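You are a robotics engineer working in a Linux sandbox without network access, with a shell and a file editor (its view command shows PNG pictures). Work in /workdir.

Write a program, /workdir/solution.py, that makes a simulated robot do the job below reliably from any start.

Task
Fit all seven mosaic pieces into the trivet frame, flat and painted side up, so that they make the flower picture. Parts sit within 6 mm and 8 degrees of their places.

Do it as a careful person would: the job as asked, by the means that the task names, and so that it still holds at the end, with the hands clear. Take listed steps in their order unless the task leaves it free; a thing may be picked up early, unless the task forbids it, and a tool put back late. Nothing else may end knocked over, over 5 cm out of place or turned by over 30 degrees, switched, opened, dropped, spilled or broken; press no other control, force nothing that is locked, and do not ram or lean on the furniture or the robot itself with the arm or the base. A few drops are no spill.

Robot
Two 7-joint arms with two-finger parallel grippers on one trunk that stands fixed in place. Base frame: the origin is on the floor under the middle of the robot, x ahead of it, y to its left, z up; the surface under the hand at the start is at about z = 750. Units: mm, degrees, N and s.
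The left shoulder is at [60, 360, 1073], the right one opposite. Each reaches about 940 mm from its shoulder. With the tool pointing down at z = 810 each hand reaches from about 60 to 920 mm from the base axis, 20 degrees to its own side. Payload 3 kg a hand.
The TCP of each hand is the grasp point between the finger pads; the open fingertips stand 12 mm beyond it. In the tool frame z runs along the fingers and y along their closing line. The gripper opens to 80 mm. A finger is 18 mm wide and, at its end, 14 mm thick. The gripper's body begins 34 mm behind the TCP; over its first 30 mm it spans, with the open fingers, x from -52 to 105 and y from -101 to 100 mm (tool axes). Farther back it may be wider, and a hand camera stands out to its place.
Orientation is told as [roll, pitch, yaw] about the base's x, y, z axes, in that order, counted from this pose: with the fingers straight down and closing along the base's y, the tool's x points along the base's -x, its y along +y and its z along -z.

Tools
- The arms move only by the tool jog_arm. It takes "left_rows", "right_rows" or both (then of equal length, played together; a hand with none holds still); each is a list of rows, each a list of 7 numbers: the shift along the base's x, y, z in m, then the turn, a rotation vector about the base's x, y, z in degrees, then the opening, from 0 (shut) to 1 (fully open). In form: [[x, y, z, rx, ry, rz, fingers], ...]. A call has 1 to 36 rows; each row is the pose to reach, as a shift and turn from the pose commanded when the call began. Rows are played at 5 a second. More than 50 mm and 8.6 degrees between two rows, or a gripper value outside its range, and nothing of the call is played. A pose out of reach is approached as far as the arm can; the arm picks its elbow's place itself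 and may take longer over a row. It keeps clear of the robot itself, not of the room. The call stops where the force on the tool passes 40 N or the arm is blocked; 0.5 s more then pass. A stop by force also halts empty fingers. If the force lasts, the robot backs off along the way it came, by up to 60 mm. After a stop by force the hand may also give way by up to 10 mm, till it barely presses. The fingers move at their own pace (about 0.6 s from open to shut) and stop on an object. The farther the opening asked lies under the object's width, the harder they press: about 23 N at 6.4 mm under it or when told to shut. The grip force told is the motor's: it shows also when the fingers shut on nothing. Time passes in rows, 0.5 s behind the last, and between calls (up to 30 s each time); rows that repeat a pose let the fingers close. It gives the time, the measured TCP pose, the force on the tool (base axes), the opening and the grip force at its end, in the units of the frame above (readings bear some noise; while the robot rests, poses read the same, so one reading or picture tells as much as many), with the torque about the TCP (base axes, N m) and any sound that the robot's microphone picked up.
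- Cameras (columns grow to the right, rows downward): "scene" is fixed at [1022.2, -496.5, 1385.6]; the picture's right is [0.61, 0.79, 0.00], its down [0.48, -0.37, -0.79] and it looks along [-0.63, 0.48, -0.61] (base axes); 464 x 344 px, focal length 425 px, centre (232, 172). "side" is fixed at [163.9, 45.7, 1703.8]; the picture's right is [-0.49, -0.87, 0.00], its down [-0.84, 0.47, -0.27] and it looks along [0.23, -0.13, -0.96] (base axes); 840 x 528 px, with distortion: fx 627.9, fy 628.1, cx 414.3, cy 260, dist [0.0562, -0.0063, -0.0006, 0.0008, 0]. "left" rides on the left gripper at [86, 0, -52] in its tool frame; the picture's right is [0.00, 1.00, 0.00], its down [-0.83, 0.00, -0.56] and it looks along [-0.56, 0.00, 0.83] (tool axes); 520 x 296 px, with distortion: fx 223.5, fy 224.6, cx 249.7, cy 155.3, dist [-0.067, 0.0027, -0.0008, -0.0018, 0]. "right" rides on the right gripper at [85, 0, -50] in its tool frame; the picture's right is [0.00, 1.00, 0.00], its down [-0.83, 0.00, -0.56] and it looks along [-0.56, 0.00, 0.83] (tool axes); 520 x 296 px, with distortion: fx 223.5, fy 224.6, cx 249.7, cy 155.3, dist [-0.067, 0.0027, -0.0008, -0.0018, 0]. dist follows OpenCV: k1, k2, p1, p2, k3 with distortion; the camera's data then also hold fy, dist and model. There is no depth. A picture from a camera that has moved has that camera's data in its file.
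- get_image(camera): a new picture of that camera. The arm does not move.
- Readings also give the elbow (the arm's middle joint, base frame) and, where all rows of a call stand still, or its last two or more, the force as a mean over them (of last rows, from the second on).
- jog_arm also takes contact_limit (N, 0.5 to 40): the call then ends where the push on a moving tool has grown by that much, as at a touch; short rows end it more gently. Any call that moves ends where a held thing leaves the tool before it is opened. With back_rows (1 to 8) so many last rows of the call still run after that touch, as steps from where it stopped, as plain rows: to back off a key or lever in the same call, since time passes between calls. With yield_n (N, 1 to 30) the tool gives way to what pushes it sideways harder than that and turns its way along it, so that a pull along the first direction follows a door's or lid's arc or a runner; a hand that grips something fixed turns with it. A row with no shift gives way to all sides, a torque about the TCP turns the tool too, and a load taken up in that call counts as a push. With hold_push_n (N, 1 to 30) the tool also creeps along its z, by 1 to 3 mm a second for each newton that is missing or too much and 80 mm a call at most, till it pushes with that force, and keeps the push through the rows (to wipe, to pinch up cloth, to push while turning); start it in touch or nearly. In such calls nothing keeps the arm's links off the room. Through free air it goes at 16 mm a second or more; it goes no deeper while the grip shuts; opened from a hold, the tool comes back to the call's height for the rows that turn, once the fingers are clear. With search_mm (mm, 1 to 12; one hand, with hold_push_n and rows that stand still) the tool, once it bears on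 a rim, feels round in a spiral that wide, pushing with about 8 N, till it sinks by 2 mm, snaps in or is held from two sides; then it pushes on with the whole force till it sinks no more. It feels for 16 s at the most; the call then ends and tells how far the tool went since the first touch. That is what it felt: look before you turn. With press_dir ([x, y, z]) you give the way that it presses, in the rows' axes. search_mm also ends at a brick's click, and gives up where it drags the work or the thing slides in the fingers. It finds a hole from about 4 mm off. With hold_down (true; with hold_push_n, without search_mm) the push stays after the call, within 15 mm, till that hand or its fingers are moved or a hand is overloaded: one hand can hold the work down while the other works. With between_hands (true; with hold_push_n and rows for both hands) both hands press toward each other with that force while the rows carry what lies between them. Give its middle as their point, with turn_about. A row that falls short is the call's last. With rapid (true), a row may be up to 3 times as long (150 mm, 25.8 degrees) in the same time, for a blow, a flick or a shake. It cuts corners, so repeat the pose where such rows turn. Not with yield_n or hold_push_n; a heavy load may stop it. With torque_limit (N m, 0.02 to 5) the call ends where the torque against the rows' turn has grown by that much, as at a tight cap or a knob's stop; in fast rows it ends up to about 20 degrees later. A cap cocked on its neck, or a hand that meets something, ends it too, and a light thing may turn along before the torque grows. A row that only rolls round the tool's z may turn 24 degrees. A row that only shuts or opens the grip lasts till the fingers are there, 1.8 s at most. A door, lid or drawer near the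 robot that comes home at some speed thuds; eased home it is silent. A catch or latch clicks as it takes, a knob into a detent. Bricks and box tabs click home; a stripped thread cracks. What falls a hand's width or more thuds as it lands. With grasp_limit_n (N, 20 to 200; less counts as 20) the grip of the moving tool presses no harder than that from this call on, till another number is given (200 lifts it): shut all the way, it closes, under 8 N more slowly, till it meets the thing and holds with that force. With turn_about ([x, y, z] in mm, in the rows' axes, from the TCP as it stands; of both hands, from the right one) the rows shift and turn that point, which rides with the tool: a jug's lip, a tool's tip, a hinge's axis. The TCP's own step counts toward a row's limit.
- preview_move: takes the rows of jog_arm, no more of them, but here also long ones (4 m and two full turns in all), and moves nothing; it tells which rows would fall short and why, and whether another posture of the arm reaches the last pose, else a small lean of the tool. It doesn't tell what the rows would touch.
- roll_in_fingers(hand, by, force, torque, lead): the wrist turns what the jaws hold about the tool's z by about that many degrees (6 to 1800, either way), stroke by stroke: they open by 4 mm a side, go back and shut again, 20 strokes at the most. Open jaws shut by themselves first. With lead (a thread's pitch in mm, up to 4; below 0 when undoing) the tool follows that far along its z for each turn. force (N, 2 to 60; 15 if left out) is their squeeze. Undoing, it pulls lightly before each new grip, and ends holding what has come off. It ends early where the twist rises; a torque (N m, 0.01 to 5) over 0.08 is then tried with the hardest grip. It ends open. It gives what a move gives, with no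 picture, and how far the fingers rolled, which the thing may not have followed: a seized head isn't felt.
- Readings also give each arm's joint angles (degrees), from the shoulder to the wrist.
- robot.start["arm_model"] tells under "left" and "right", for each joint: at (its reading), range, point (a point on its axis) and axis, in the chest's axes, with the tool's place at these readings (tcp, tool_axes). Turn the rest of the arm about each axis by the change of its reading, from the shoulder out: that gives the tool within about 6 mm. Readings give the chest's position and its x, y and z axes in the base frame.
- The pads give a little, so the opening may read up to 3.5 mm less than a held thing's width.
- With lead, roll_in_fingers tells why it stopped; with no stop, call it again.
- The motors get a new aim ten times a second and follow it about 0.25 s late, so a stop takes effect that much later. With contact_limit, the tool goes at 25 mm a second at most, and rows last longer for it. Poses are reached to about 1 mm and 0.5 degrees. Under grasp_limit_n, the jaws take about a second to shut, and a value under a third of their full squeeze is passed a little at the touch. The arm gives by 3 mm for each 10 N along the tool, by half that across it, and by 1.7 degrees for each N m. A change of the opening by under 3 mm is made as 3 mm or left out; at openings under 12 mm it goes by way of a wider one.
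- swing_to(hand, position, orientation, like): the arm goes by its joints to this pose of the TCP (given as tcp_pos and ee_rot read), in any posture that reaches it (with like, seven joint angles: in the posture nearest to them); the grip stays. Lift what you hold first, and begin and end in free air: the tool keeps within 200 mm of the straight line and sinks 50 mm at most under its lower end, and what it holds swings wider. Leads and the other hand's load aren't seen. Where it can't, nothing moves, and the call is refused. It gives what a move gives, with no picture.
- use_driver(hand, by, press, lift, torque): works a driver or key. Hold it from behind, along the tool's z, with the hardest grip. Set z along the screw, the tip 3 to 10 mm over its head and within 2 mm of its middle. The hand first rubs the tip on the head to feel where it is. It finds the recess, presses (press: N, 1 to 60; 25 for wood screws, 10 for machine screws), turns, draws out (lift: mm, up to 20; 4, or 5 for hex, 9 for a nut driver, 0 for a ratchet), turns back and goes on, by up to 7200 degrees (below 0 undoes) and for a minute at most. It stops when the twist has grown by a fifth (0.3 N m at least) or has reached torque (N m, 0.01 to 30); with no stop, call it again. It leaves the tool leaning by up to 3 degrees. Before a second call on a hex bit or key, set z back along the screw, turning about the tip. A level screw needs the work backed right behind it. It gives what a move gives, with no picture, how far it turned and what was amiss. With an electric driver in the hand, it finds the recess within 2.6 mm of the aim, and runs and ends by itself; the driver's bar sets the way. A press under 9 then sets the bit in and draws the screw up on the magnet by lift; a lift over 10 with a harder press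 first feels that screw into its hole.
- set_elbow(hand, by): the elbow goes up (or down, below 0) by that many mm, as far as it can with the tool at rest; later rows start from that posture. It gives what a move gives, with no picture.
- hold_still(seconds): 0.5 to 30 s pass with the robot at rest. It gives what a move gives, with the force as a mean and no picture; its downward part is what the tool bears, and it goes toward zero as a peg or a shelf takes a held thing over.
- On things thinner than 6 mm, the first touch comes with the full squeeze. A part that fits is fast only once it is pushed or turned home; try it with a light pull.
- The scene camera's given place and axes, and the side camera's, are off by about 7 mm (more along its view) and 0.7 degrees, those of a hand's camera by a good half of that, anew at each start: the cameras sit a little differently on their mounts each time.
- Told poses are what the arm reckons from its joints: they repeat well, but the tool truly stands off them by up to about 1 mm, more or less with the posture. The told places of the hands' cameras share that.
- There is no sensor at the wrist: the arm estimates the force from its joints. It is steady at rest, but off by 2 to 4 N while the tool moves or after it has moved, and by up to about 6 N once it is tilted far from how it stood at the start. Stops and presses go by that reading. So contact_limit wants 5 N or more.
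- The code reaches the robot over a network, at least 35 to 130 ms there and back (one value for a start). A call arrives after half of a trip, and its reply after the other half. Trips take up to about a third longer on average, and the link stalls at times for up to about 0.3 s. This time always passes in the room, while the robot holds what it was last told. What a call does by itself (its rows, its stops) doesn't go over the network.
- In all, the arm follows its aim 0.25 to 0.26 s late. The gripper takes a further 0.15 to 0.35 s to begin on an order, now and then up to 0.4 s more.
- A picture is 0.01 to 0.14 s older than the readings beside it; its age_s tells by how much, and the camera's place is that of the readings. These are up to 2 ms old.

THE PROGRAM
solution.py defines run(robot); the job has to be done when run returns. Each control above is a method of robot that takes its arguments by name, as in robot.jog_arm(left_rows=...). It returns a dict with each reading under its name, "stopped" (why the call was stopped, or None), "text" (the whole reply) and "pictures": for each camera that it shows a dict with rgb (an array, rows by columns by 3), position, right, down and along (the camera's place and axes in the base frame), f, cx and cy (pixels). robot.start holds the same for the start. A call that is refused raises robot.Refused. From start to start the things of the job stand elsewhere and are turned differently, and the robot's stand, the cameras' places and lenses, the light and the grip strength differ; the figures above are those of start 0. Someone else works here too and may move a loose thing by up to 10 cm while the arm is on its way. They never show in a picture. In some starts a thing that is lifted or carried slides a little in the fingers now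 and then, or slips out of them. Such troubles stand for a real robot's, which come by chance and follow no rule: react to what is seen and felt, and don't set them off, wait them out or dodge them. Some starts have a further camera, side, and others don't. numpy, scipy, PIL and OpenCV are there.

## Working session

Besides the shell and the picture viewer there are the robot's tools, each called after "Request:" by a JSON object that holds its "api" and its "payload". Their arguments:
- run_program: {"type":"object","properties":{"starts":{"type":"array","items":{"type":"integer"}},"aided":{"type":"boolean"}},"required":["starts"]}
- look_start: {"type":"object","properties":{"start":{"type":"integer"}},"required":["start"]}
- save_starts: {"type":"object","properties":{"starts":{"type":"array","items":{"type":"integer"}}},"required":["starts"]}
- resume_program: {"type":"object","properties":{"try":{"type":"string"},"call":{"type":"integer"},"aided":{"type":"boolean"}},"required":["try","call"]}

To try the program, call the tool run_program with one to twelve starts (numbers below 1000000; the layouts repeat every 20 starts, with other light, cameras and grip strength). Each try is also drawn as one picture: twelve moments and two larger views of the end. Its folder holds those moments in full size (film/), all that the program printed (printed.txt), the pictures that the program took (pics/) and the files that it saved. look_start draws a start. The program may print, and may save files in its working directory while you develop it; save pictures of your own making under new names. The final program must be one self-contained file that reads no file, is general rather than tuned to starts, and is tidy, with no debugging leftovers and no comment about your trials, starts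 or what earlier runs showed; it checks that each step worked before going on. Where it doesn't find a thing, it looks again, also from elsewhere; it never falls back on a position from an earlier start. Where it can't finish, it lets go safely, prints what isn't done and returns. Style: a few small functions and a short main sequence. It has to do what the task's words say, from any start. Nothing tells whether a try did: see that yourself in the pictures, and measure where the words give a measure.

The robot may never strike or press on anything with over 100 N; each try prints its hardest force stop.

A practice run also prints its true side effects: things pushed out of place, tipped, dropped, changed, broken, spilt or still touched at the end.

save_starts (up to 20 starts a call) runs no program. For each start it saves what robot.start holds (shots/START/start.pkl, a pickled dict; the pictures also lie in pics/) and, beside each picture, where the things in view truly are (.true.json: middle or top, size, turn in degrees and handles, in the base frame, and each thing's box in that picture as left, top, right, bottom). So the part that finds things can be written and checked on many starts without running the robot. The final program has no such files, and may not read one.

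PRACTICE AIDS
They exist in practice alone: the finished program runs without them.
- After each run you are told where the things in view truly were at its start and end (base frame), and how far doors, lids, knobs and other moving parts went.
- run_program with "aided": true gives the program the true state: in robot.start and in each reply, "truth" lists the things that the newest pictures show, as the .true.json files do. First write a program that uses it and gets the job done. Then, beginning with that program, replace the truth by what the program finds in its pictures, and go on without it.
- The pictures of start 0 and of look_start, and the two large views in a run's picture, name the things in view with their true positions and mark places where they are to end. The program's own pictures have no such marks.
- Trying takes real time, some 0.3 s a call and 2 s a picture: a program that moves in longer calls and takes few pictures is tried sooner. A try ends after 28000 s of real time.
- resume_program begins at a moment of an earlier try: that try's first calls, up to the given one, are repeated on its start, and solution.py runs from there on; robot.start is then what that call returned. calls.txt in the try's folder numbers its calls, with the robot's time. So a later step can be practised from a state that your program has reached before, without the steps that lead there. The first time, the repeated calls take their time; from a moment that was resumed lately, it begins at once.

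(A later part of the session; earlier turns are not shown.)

View /workdir/runs/002_start1/pics/000_side.png

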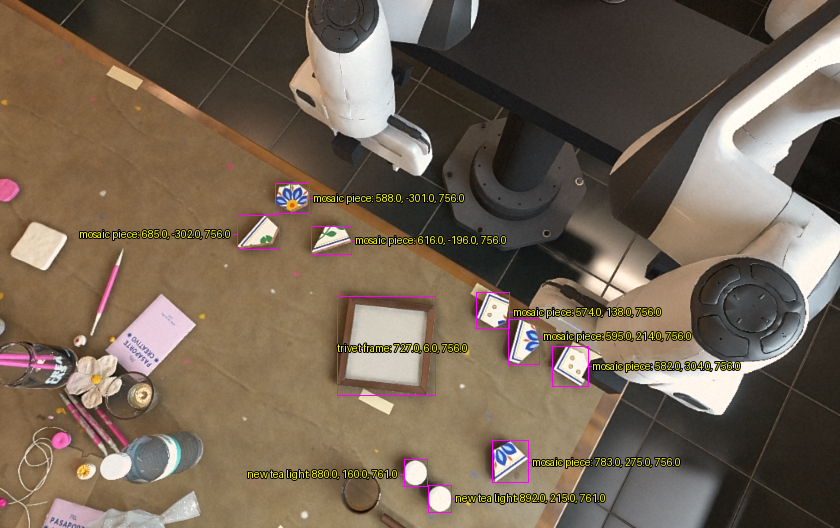

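```bash
cd /workdir; mkdir -p v; cat > mont.py <<'E'
import cv2,numpy as np,pickle,sys
def mont(ims,cols):
    h=max(i.shape[0] for i in ims);w=max(i.shape[1] for i in ims)
    rows=(len(ims)+cols-1)//cols
    M=np.zeros((rows*h,cols*w,3),np.uint8)
    for k,i in enumerate(ims):
        M[k//cols*h:k//cols*h+i.shape[0],k%cols*w:k%cols*w+i.shape[1]]=i
    return M
if __name__=='__main__':
    S=[pickle.load(open(f'shots/{s}/start.pkl','rb')) for s in range(20)]
    for c,cols in(('scene',4),('left',4),('right',4)):
        cv2.imwrite(f'v/m_{c}.png',mont([s['pictures'][c]['rgb'][...,::-1] for s in S],cols))
    cv2.imwrite(f'v/m_side.png',mont([cv2.resize(s['pictures']['side']['rgb'][...,::-1],None,fx=.6,fy=.6,interpolation=cv2.INTER_AREA) for s in S],4))
E
python3 mont.py
```

```text
(no output)
```

View /workdir/v/m_scene.png

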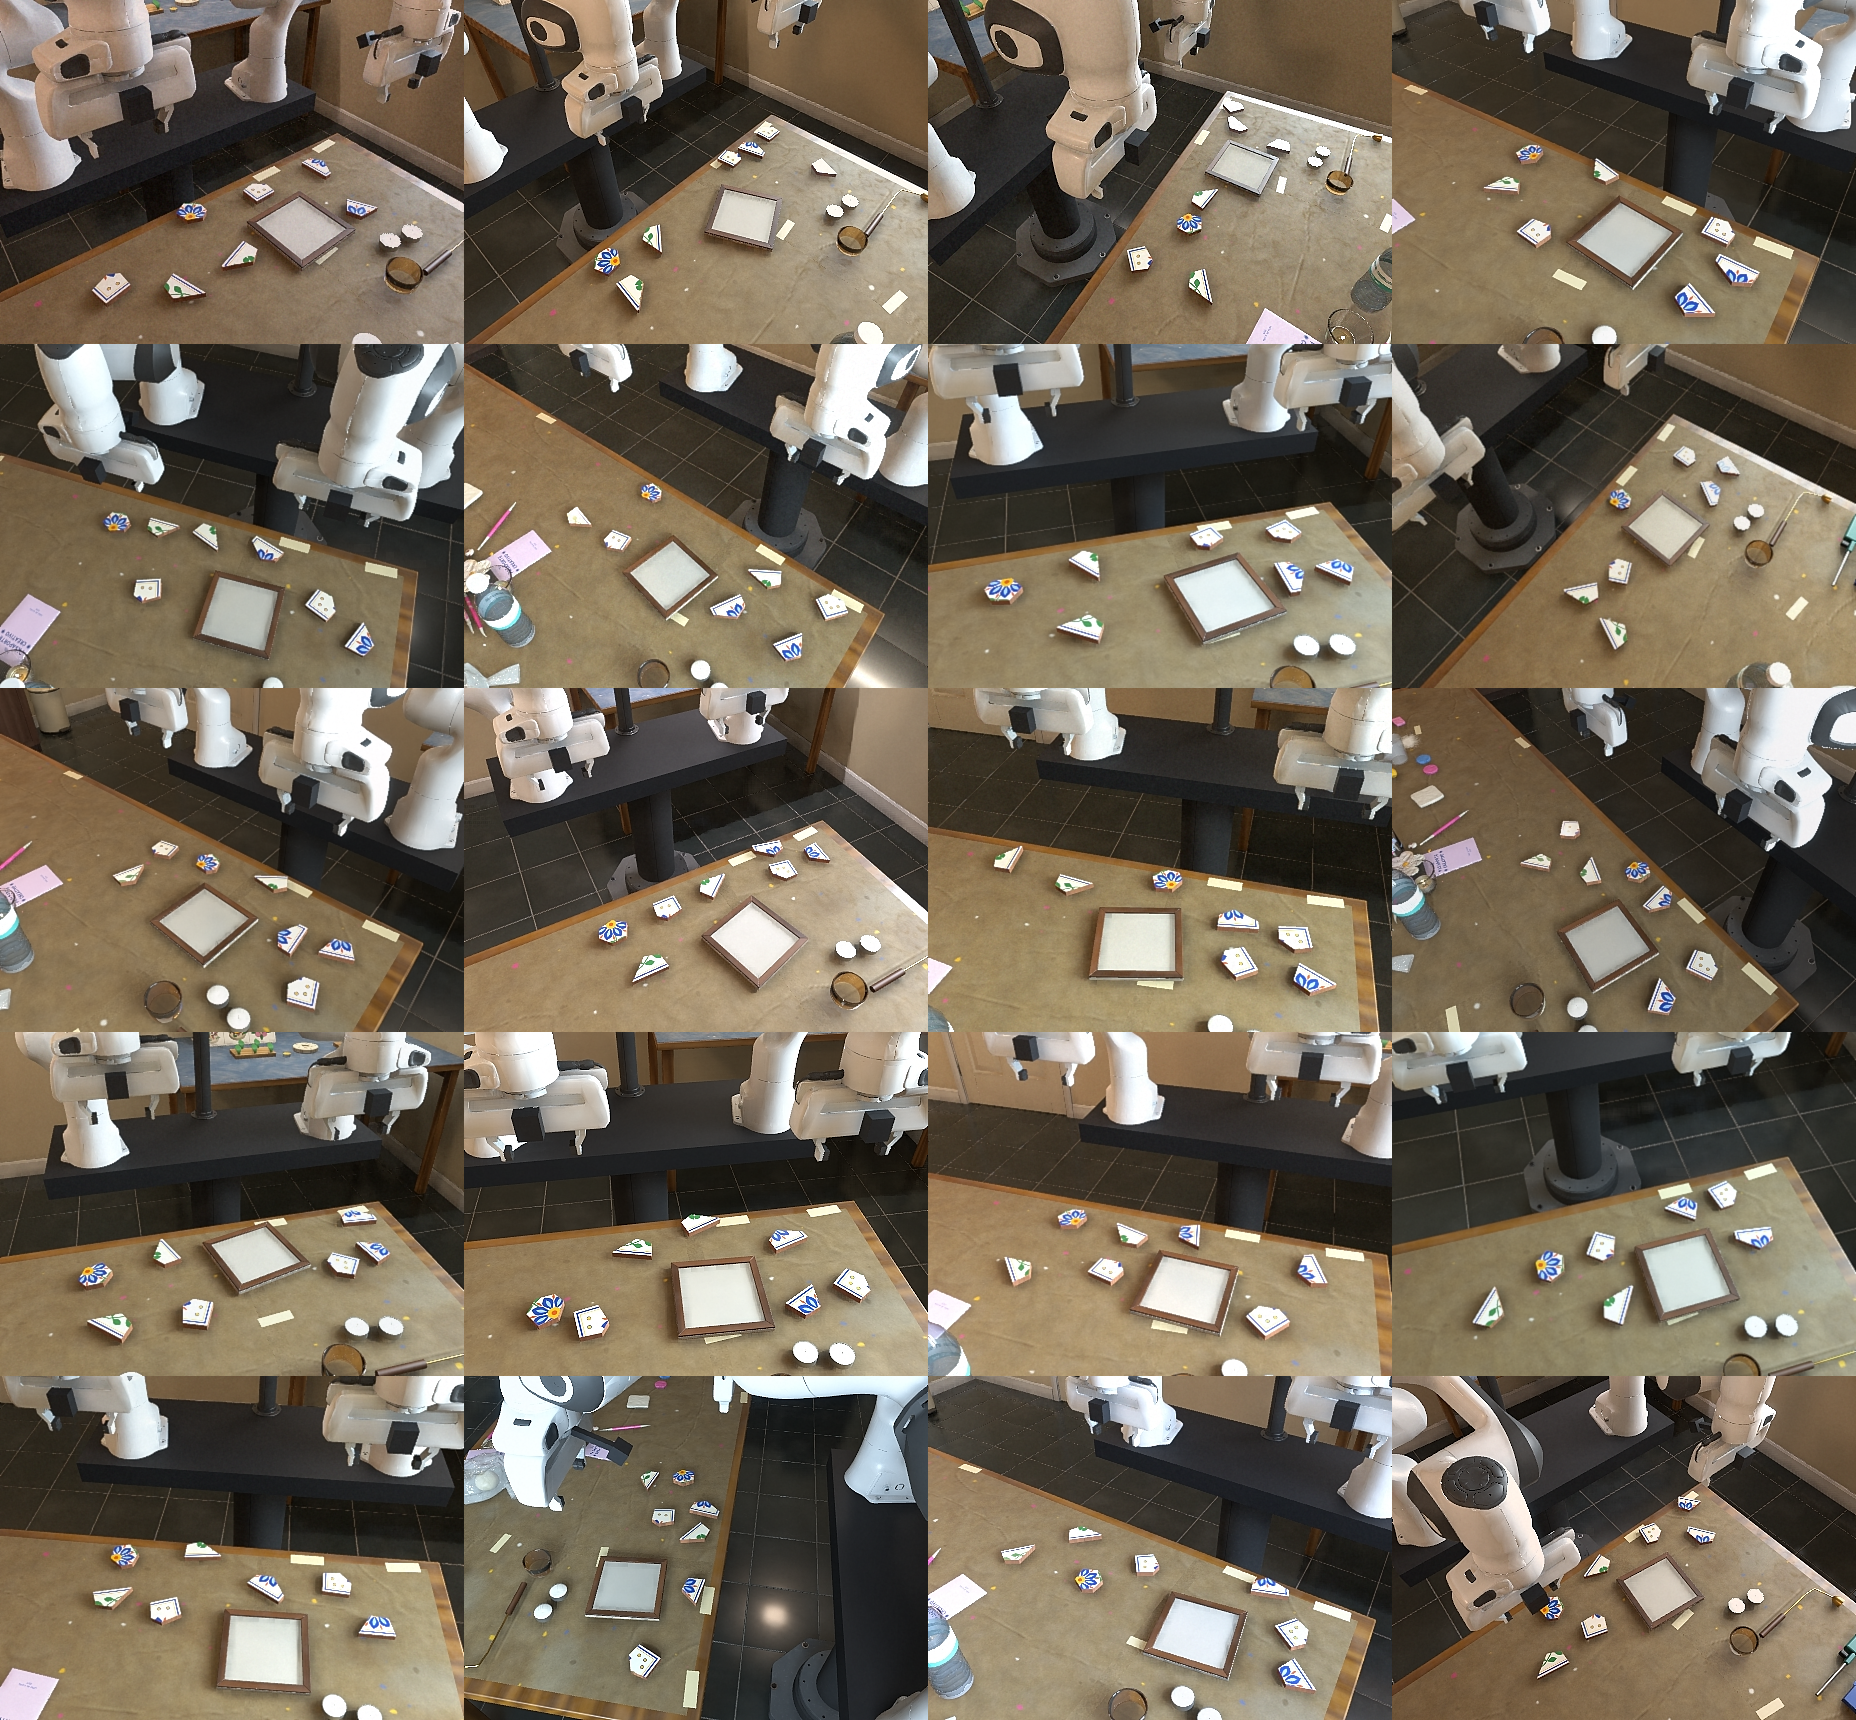

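View /workdir/v/m_left.png

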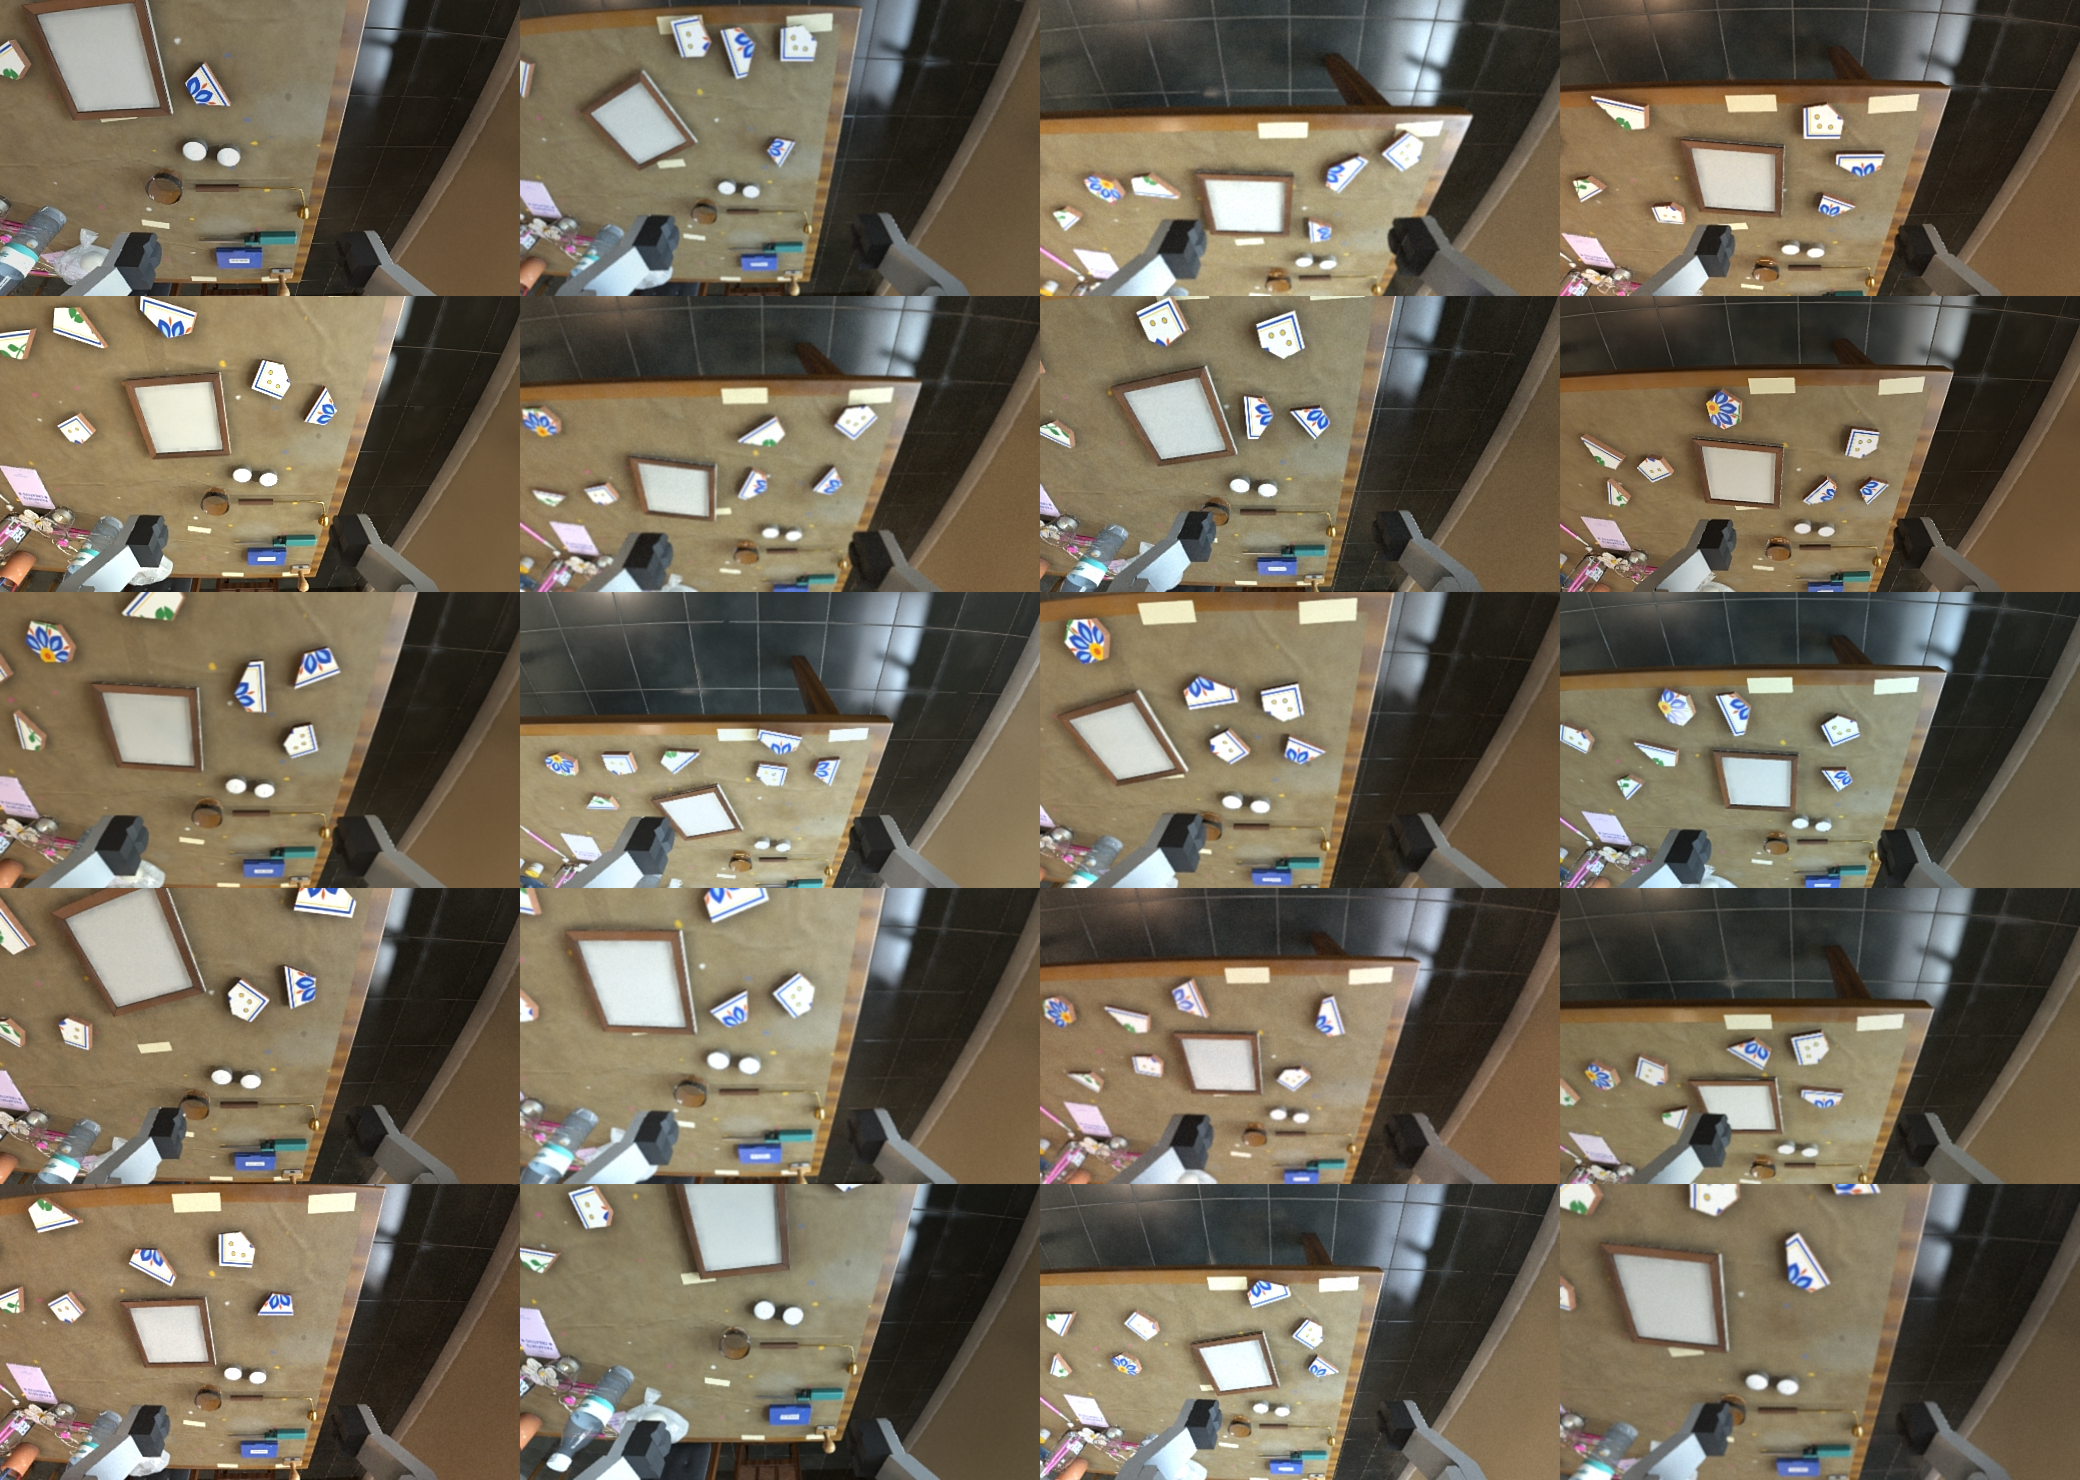

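```bash
cd /workdir; python3 - <<'E'
import pickle,numpy as np
for s in range(20):
    st=pickle.load(open(f'shots/{s}/start.pkl','rb'))
    for c in('left','right'):
        p=st['pictures'][c]
        from scipy.spatial.transform import Rotation as Ro
        R=Ro.from_euler('xyz',st[c+'_ee_rot'],degrees=True).as_matrix()@np.diag([-1,1,-1])
        if s<6: print(s,c,p['f'],p['fy'],p['cx'],p['cy'],p['dist'],(R.T@(p['position']-st[c+'_tcp_pos'])).round(1),(R.T@p['along']).round(4),(R.T@p['right']).round(4))
E
cat > solution.py <<'E'
import pickle, numpy as np
from scipy.spatial.transform import Rotation as Ro
R0=np.diag([-1.,1,-1])
class Arm:
    def __init__(s,robot,side):
        s.r=robot;s.side=side
        s.p=np.array(robot.start[side+'_tcp_pos'],float)
        s.R=Ro.from_euler('xyz',robot.start[side+'_ee_rot'],degrees=True)
        s.g=1.0
    def go(s,p,R,g=None,step=40,**kw):
        g=s.g if g is None else g
        d=np.array(p,float)-s.p; rv=(R*s.R.inv()).as_rotvec(degrees=True)
        n=int(max(1,np.ceil(np.linalg.norm(d)/step),np.ceil(np.linalg.norm(rv)/8)))
        rows=[[*(d*k/n/1000),*(rv*k/n),g] for k in range(1,n+1)]
        rows+= [rows[-1]]*2
        out=s.r.jog_arm(**{s.side+'_rows':rows},**kw)
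        s.p=np.array(p,float);s.R=R;s.g=g
        return out
def rot(yaw,pitch=0): return Ro.from_euler('xyz',[0,pitch,yaw],degrees=True)
def run(robot):
    T=robot.start['truth']
    print(T)
    A={h:Arm(robot,h) for h in('left','right')}
    log=[]
    def view(h,c,yaw,pitch,dist):
        R=rot(yaw,pitch);M=R.as_matrix()@R0
        cam=np.array(c)-dist*(M@np.array([-.5635,0,.826]))
        p=cam-M@np.array([86,0,-52])
        o=A[h].go(p,R)
        print(list(o.keys()) if not log else '', list(o.get('pictures',{}).keys()), o['clock'],p.round(1),o[h+'_tcp_pos'],o[h+'_ee_rot'],o['stopped'],o[h+'_joint angles'])
        if h not in o.get('pictures',{}): o=robot.get_image(camera=h)
        log.append((h,c,o))
    things=[t for t in T if 'mosaic' in t['name'] or 'trivet' in t['name']]
    for h in('right','left'):
        home=(A[h].p.copy(),A[h].R)
        for t in things:
            c=t['centre'][:2]+[762]
            if (c[1]<-20)!=(h=='right') and 'trivet' not in t['name']: continue
            if 'trivet' in t['name']:
                for yaw,pitch,d in[(0,34,190),(60,0,190),(0,0,170),(-60,0,190)]: view(h,c,yaw,pitch,d)
            else:
                for yaw,pitch,d in[(0,30,135),(70,0,105),(0,0,105),(-70,0,105)]: view(h,c,yaw,pitch,d)
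        A[h].go(*home)
    pickle.dump(log,open('log.pkl','wb'))
E
```

```text
0 left 223.5 224.6 249.7 155.3 [-0.067   0.0027 -0.0008 -0.0018  0.    ] [ 86.3  -0.3 -52.4] [-5.625e-01  4.000e-04  8.269e-01] [ 0.e+00  1.e+00 -4.e-04]
0 right 223.5 224.6 249.7 155.3 [-0.067   0.0027 -0.0008 -0.0018  0.    ] [ 84.6  -1.  -50.2] [-0.5634  0.0009  0.8262] [-0.0011  1.     -0.0018]
1 left 223.5 224.6 249.7 155.3 [-0.067   0.0027 -0.0008 -0.0018  0.    ] [ 86.4  -0.1 -52.1] [-0.5626 -0.0012  0.8266] [-1.4e-03  1.0e+00  5.0e-04]
1 right 223.5 224.6 249.7 155.3 [-0.067   0.0027 -0.0008 -0.0018  0.    ] [ 86.8  -0.3 -52. ] [-0.5628 -0.0015  0.8266] [-1.6e-03  1.0e+00  7.0e-04]
2 left 223.5 224.6 249.7 155.3 [-0.067   0.0027 -0.0008 -0.0018  0.    ] [ 86.5   0.  -52.1] [-5.626e-01 -7.000e-04  8.267e-01] [7.0e-04 1.0e+00 1.4e-03]
2 right 223.5 224.6 249.7 155.3 [-0.067   0.0027 -0.0008 -0.0018  0.    ] [ 87.5   0.1 -52.3] [-0.5624  0.      0.8269] [1.1e-03 1.0e+00 8.0e-04]
3 left 223.5 224.6 249.7 155.3 [-0.067   0.0027 -0.0008 -0.0018  0.    ] [ 86.1  -0.1 -52.3] [-5.625e-01  1.000e-04  8.267e-01] [1.5e-03 1.0e+00 9.0e-04]
3 right 223.5 224.6 249.7 155.3 [-0.067   0.0027 -0.0008 -0.0018  0.    ] [ 86.6  -1.2 -51.9] [-0.5627  0.0009  0.8267] [1.8e-03 1.0e+00 2.0e-04]
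4 left 223.5 224.6 249.7 155.3 [-0.067   0.0027 -0.0008 -0.0018  0.    ] [ 86.1   0.  -52. ] [-5.618e-01 -3.000e-04  8.273e-01] [-4.e-04  1.e+00  1.e-04]
4 right 223.5 224.6 249.7 155.3 [-0.067   0.0027 -0.0008 -0.0018  0.    ] [ 85.7  -0.3 -51.8] [-5.628e-01 -3.000e-04  8.266e-01] [-1.e-04  1.e+00  4.e-04]
5 left 223.5 224.6 249.7 155.3 [-0.067   0.0027 -0.0008 -0.0018  0.    ] [ 86.7  -0.3 -52.3] [-5.636e-01  1.000e-04  8.261e-01] [-6.e-04  1.e+00 -5.e-04]
5 right 223.5 224.6 249.7 155.3 [-0.067   0.0027 -0.0008 -0.0018  0.    ] [ 87.2   0.4 -51.9] [-5.627e-01 -1.000e-04  8.267e-01] [-1.4e-03  1.0e+00 -8.0e-04]
```

Request:
{"api": "run_program", "payload": {"starts": [0], "aided": true}}

```text
start 0: the program ran to its end; ended at 109 s after 74 calls; force stops 0; side effects: none; picture: runs/003_start0/film.png
truly, at the start (base frame, mm): trivet frame middle [592.0, 1.0, 756.0], turned -88.0 degrees; mosaic piece middle [418.0, -155.0, 756.0], turned -105.0 degrees; mosaic piece middle [497.0, -376.0, 756.0], turned -168.0 degrees; mosaic piece middle [633.0, 138.0, 756.0], turned 28.0 degrees; mosaic piece middle [470.0, 184.0, 756.0], turned -85.0 degrees; mosaic piece middle [452.0, 5.0, 756.0], turned 2.0 degrees; mosaic piece middle [583.0, -281.0, 756.0], turned -162.0 degrees; mosaic piece middle [588.0, -149.0, 756.0], turned 20.0 degrees; new tea light middle [742.0, 165.0, 761.0], turned -90.0 degrees; new tea light middle [730.0, 110.0, 761.0], turned -90.0 degrees; candle snuffer middle [848.0, 211.0, 759.0], turned -90.0 degrees; amber candle holder middle [800.0, 50.0, 767.0], turned -90.0 degrees; lid middle [905.0, -240.0, 969.0], turned -50.0 degrees; pink booklet cover middle [787.0, -410.0, 753.0], turned to -0.0 degrees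 (shut 0.0, open 178.0); pink booklet middle [787.0, -409.0, 751.0], turned -98.0 degrees; lighter trigger middle [959.0, 205.0, 760.0], slid to -0.0 (shut 0.0, open 8.0)
truly, at the end (base frame, mm): trivet frame middle [592.0, 1.0, 756.0], turned -88.0 degrees; mosaic piece middle [418.0, -155.0, 756.0], turned -105.0 degrees; mosaic piece middle [497.0, -376.0, 756.0], turned -168.0 degrees; mosaic piece middle [633.0, 138.0, 756.0], turned 28.0 degrees; mosaic piece middle [470.0, 184.0, 756.0], turned -85.0 degrees; mosaic piece middle [452.0, 5.0, 756.0], turned 2.0 degrees; mosaic piece middle [583.0, -281.0, 756.0], turned -162.0 degrees; mosaic piece middle [588.0, -149.0, 756.0], turned 20.0 degrees; new tea light middle [742.0, 165.0, 761.0], turned -90.0 degrees; new tea light middle [730.0, 110.0, 761.0], turned -90.0 degrees; candle snuffer middle [848.0, 211.0, 759.0], turned -90.0 degrees; amber candle holder middle [800.0, 50.0, 767.0], turned -90.0 degrees; lid middle [905.0, -240.0, 969.0], turned -50.0 degrees; pink booklet cover middle [787.0, -410.0, 753.0], turned to -0.0 degrees (shut 0.0, open 178.0); pink booklet middle [787.0, -409.0, 751.0], turned -98.0 degrees; lighter trigger middle [959.0, 205.0, 760.0], slid to -0.0 (shut 0.0, open 8.0)
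truly, parts that move: pink booklet cover turns from 0 (shut) to 178 (open) degrees: -0 at the start, -0 to -0 on the way, -0 at the end; lighter trigger slides from 0 (shut) to 8 (open) mm: -0 at the start, -0 to -0 on the way, -0 at the end
3, 125.1, 4.9, 26.6, 4.7]
 [] 46.3 [ 592.2 -306.2  796.7] [592.1, -306.2, 797.0] [-0.2, 0.0, -70.1] None [25.6, 27.8, -17.9, 128.8, 19.0, 26.0, 62.6]
 [] 49.3 [ 626.4 -149.   808.6] [626.4, -149.2, 808.7] [-0.1, 29.8, -0.2] None [17.0, 46.6, 0.9, 86.0, 8.4, 76.1, 13.9]
 [] 52.4 [ 597.2 -123.8  796.7] [597.1, -124.3, 797.0] [0.1, 0.0, 69.9] None [14.2, 32.4, 9.1, 118.2, -9.6, 30.1, -39.8]
 [] 55.2 [ 614.8 -149.   796.7] [614.4, -149.4, 797.0] [0.2, 0.0, -0.1] None [25.2, 32.8, -4.2, 117.0, 4.9, 30.4, 17.5]
 [] 58.1 [ 597.2 -174.2  796.7] [597.4, -174.5, 797.2] [0.0, 0.0, -70.1] None [37.9, 31.5, -17.7, 121.8, 19.0, 29.2, 76.1]
 [] 63.3 [633.2   1.  860.8] [632.8, 0.4, 861.2] [0.1, 33.7, 0.1] None [21.4, 60.8, 11.3, 53.8, 6.1, 95.7, 28.7]
 [] 66.1 [581.5 -17.2 866.9] [581.3, -17.8, 867.8] [-0.2, 0.0, 60.1] None [40.1, 31.3, -4.5, 106.1, 3.4, 42.6, 93.8]
 [] 68.8 [582.2   1.  850.4] [582.1, 1.2, 850.6] [0.2, 0.1, 0.1] None [28.7, 31.8, 6.1, 108.3, -5.2, 40.4, 38.0]
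 [] 71.4 [581.5  19.2 866.9] [581.4, 19.6, 866.9] [-0.2, -0.1, -60.1] None [16.4, 29.6, 17.5, 110.8, -12.6, 41.4, -18.9]
 [] 74.2 [671.4 138.  808.6] [671.1, 138.1, 808.9] [-0.2, 30.1, -0.2] None [13.1, 56.3, 6.4, 68.5, 3.8, 84.0, 16.5]
 [] 77.3 [642.2 163.2 796.7] [642.1, 163.2, 797.0] [0.0, 0.2, 70.1] None [29.2, 35.9, -10.4, 111.9, 11.6, 33.2, 81.0]
 [] 80.1 [659.8 138.  796.7] [659.4, 138.3, 796.8] [0.0, 0.1, 0.0] None [17.4, 38.6, 3.0, 106.0, -3.2, 35.6, 22.3]
 [] 83.0 [642.2 112.8 796.7] [641.8, 112.9, 797.4] [-0.1, 0.2, -69.9] None [7.0, 39.1, 16.4, 107.2, -17.7, 36.3, -35.6]
 [] 86.0 [508.4 184.  808.6] [508.3, 184.0, 808.9] [0.2, 30.0, 0.2] None [9.5, 29.4, 9.1, 118.3, 5.3, 61.5, 15.0]
 [] 89.0 [479.2 209.2 796.7] [479.1, 209.0, 797.2] [-0.3, 0.0, 70.1] None [28.5, 17.4, -7.2, 146.9, 7.8, 15.7, 84.2]
 [] 91.9 [496.8 184.  796.7] [496.5, 184.3, 796.8] [0.1, 0.0, 0.1] None [15.2, 19.8, 5.7, 142.0, -6.5, 18.4, 26.8]
 [] 94.7 [479.2 158.8 796.7] [479.2, 159.2, 796.8] [0.0, 0.1, -69.8] None [3.0, 20.6, 19.1, 142.4, -20.5, 19.3, -29.3]
 [] 97.8 [490.4   5.  808.6] [490.1, 5.1, 808.8] [0.0, 29.9, -0.1] None [19.1, 38.6, 17.1, 104.1, 6.7, 63.7, 30.6]
 [] 100.8 [461.2  30.2 796.7] [460.9, 30.3, 797.6] [-0.1, 0.2, 70.0] None [44.7, 24.6, -4.6, 132.7, 5.3, 22.7, 105.7]
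 [] 103.7 [478.8   5.  796.7] [478.6, 5.2, 797.2] [0.2, 0.0, -0.1] None [31.1, 28.1, 8.4, 126.4, -9.2, 26.3, 46.7]
 [] 106.5 [461.2 -20.2 796.7] [461.2, -20.6, 797.2] [0.0, 0.1, -69.8] None [18.6, 30.9, 23.1, 124.7, -24.9, 28.8, -9.0]
```

```bash
cd /workdir; ls runs/003_start0 runs/003_start0/pics | head -30; head -c 4000 runs/003_start0/printed.txt | tail -c 1200; head -5 runs/003_start0/calls.txt; python3 - <<'E'
import pickle,cv2
from mont import mont
L=pickle.load(open('runs/003_start0/log.pkl','rb'))
print(L[0][2].keys(), L[0][2]['text'])
ims=[o['pictures'][h]['rgb'][...,::-1] for h,c,o in L]
cv2.imwrite('v/a.png',mont(ims[:20],4))
E
```

```text
runs/003_start0:
calls.txt
film
film.png
log.pkl
pics
printed.txt
solution.py

runs/003_start0/pics:
000_left.json
000_left.png
000_right.json
000_right.png
000_scene.json
000_scene.png
000_side.json
000_side.png
002_right.json
002_right.png
005_right.json
005_right.png
007_right.json
007_right.png
010_right.json
010_right.png
012_right.json
012_right.png
015_right.json
015_right.png
tool's z of", 'chest position', 'chest axes', 'truth', 'pictures'] [] 3.1 [633.2   1.  860.8] [632.9, 1.0, 860.7] [-0.1, 34.0, -0.1] None [20.2, 61.7, 14.1, 52.8, 4.0, 96.2, 29.7]
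 [] 5.9 [581.5 -17.2 866.9] [581.1, -17.6, 867.0] [0.0, -0.1, 59.7] None [13.8, 30.2, 20.5, 110.7, -15.4, 41.7, -16.4]
 [] 8.5 [582.2   1.  850.4] [582.1, 1.0, 850.6] [0.2, 0.1, 0.2] None [25.9, 32.1, 9.2, 108.1, -7.2, 40.3, 39.0]
 [] 11.2 [581.5  19.2 866.9] [581.0, 19.4, 867.1] [0.1, 0.0, -60.0] None [37.8, 31.4, -1.9, 105.9, 1.4, 42.7, 95.2]
 [] 14.0 [ 456.4 -155.   808.6] [456.2, -155.2, 808.4] [-0.1, 29.8, -0.2] None [11.8, 24.8, 11.5, 127.0, 7.9, 56.6, 17.6]
 [] 17.1 [ 427.2 -129.8  796.7] [426.5, -129.4, 797.3] [0.1, 0.0, 70.1] None [12.0, 17.0, 16.7, 148.5, -17.4, 16.0, -25.3]
 [] 19.9 [ 444.8 -155.   796.7] [445.1, -154.8, 796.9] [0.2, -0.1, 0.0] None [24.0, 16.5, 3.3, 148.5, -3.2, 15.0, 30.3]
 [] 22.8 [ 427.2 -180.2  796.7] [427.3, -180.5, 796.7] [0.1, 0.2, -69.9] None [38.0, 14.1, -9.6, 153.3, 11.2, 12.9, 87.7]
 [] 25.8 [ 535.4 -376.   808.6] [534.8, -376.4, 808.2] [0.2, 29.8, -0.1] None [2.5, 28.9, -4.4, 118.4, 1.7, 62.6, -2.9]
 [] 28.8 [ 506.2 -350.8  796.7] [506.6, -350.9, 796.8] [-0.1, -0.11 3.1 s jog_arm
2 3.1 s get_image
3 5.9 s jog_arm
4 6.0 s get_image
5 8.5 s jog_arm
dict_keys(['stopped', 'text', 'taken', 'truth', 'pictures']) taken
```

View /workdir/v/a.png

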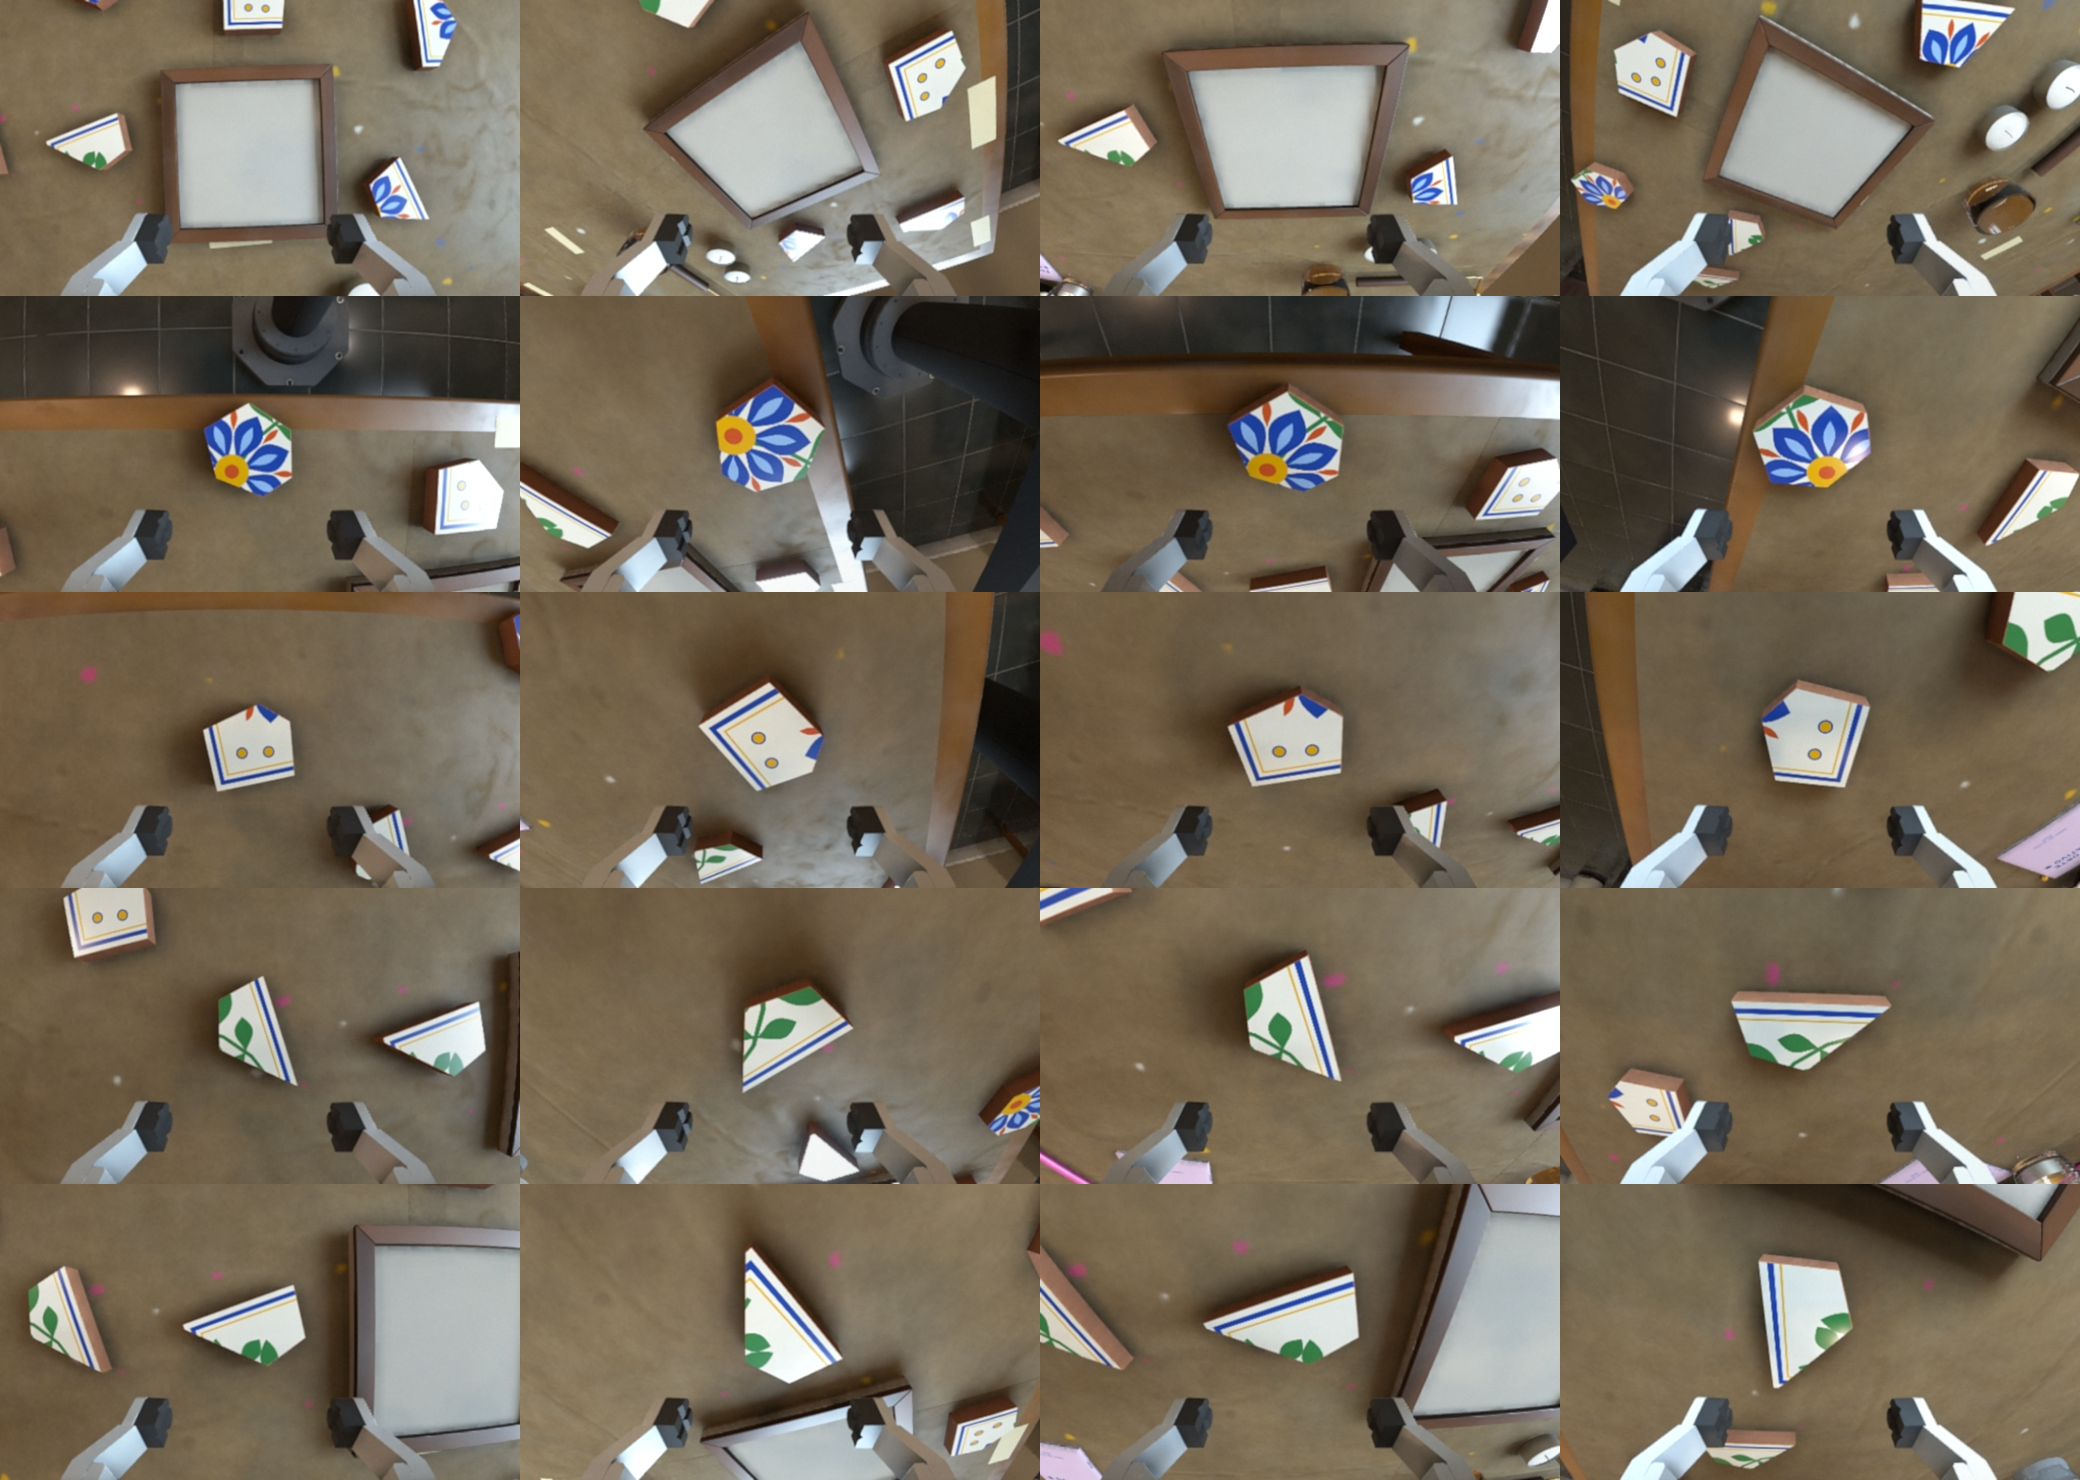

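View /workdir/runs/003_start0/film.png

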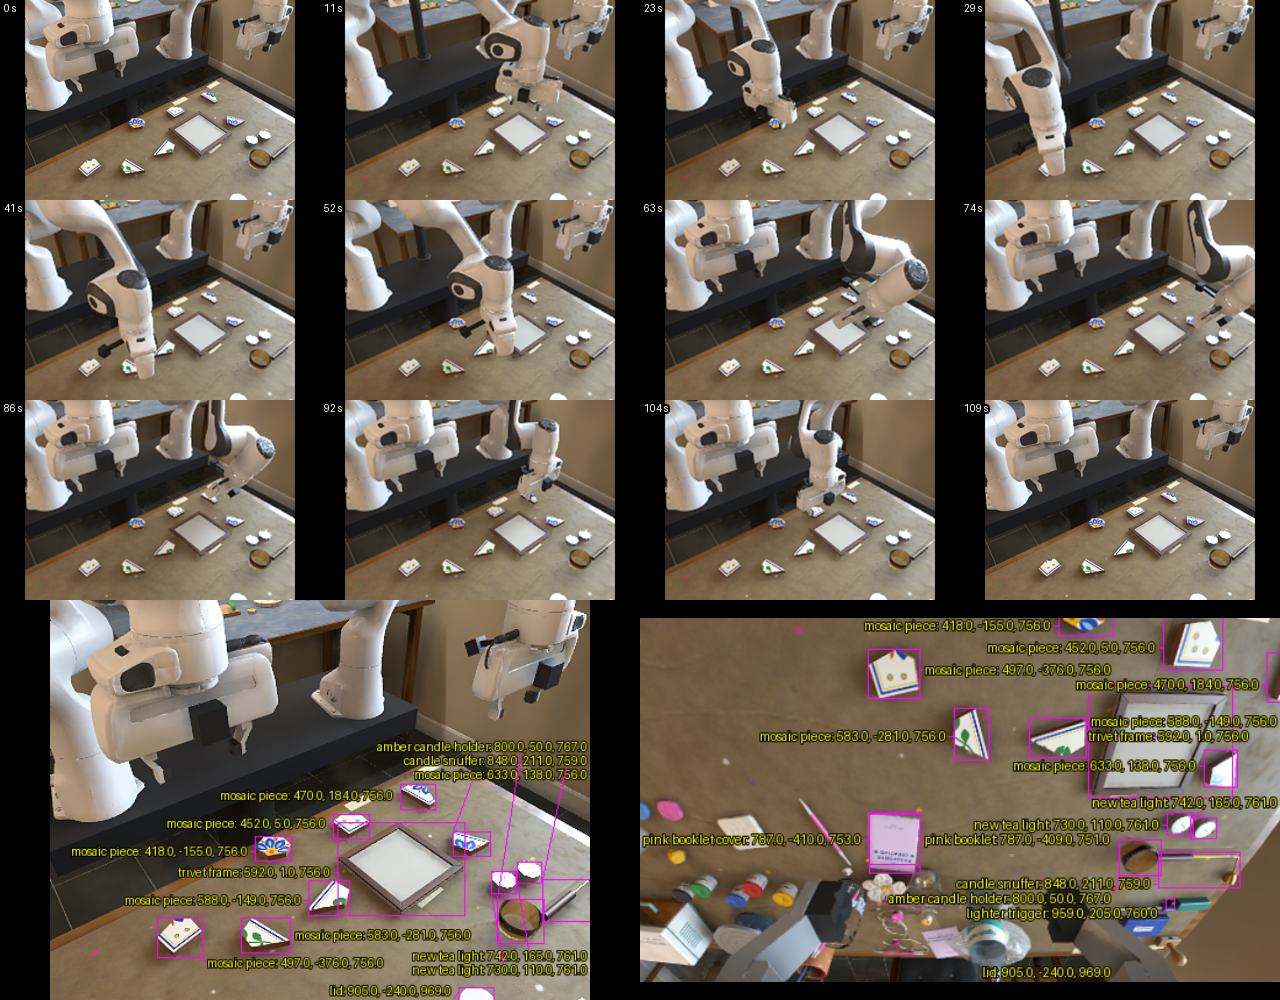

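```bash
cd /workdir; grep -o "\['stopped.*'pictures'\]" runs/003_start0/printed.txt; cat > dev.py <<'E'
import pickle,cv2,numpy as np,json
from mont import mont
from scipy.spatial.transform import Rotation as Ro
def project(cam,P):
    M=np.array([cam['right'],cam['down'],cam['along']])
    q=(P-cam['position'])@M.T
    x=q[...,0]/q[...,2];y=q[...,1]/q[...,2]
    k1,k2,p1,p2,k3=cam.get('dist',np.zeros(5))
    r2=x*x+y*y;s=1+k1*r2+k2*r2*r2+k3*r2**3
    xd=x*s+2*p1*x*y+p2*(r2+2*x*x);yd=y*s+p1*(r2+2*y*y)+2*p2*x*y
    return np.stack([cam['f']*xd+cam['cx'],cam.get('fy',cam['f'])*yd+cam['cy']],-1)
def rect(cam,c,yaw,z,half,res):
    g=np.arange(-half,half+1e-6,res);X,Y=np.meshgrid(g,-g)
    a=np.radians(yaw)
    P=np.stack([c[0]+X*np.cos(a)-Y*np.sin(a),c[1]+X*np.sin(a)+Y*np.cos(a),np.full_like(X,z)],-1)
    uv=project(cam,P).astype(np.float32)
    return cv2.remap(cam['rgb'],uv[...,0],uv[...,1],cv2.INTER_CUBIC)
E
python3 - <<'E'
from dev import *
L=pickle.load(open('runs/003_start0/log.pkl','rb'))
T={tuple(t['centre'][:2]):t for t in json.load(open('shots/0/pics/000_side.true.json'))['things']}
ims=[]
for h,c,o in L:
    t=T[tuple(c[:2])]
    if 'mosaic' in t['name']:
        ims.append(rect(o['pictures'][h],c,t['yaw'],762,45,.4)[...,::-1]); print(h,c,t['size'],t['yaw'])
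cv2.imwrite('v/a.png',mont(ims,8))
E
```

```text
['stopped', 'text', 'clock', 'left_tcp_pos', 'left_ee_rot', 'left_contact_force', 'left_mean force', 'left_wrist_torque', 'left_width', 'left_gripper_force', 'left_joint angles', 'left_elbow', 'right_tcp_pos', 'right_ee_rot', 'right_contact_force', 'right_mean force', 'right_wrist_torque', 'right_width', 'right_gripper_force', 'right_joint angles', 'right_elbow', "right joints allow a turn about the tool's z of", 'chest position', 'chest axes', 'truth', 'pictures']
right [418.0, -155.0, 762] [64.0, 57.0, 12.0] -105.0
right [418.0, -155.0, 762] [64.0, 57.0, 12.0] -105.0
right [418.0, -155.0, 762] [64.0, 57.0, 12.0] -105.0
right [418.0, -155.0, 762] [64.0, 57.0, 12.0] -105.0
right [497.0, -376.0, 762] [50.0, 56.0, 12.0] -168.0
right [497.0, -376.0, 762] [50.0, 56.0, 12.0] -168.0
right [497.0, -376.0, 762] [50.0, 56.0, 12.0] -168.0
right [497.0, -376.0, 762] [50.0, 56.0, 12.0] -168.0
right [583.0, -281.0, 762] [76.0, 42.0, 12.0] -162.0
right [583.0, -281.0, 762] [76.0, 42.0, 12.0] -162.0
right [583.0, -281.0, 762] [76.0, 42.0, 12.0] -162.0
right [583.0, -281.0, 762] [76.0, 42.0, 12.0] -162.0
right [588.0, -149.0, 762] [44.0, 76.0, 12.0] 20.0
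right [588.0, -149.0, 762] [44.0, 76.0, 12.0] 20.0
right [588.0, -149.0, 762] [44.0, 76.0, 12.0] 20.0
right [588.0, -149.0, 762] [44.0, 76.0, 12.0] 20.0
left [633.0, 138.0, 762] [68.0, 42.0, 12.0] 28.0
left [633.0, 138.0, 762] [68.0, 42.0, 12.0] 28.0
left [633.0, 138.0, 762] [68.0, 42.0, 12.0] 28.0
left [633.0, 138.0, 762] [68.0, 42.0, 12.0] 28.0
left [470.0, 184.0, 762] [44.0, 76.0, 12.0] -85.0
left [470.0, 184.0, 762] [44.0, 76.0, 12.0] -85.0
left [470.0, 184.0, 762] [44.0, 76.0, 12.0] -85.0
left [470.0, 184.0, 762] [44.0, 76.0, 12.0] -85.0
left [452.0, 5.0, 762] [53.0, 57.0, 12.0] 2.0
left [452.0, 5.0, 762] [53.0, 57.0, 12.0] 2.0
left [452.0, 5.0, 762] [53.0, 57.0, 12.0] 2.0
left [452.0, 5.0, 762] [53.0, 57.0, 12.0] 2.0
```

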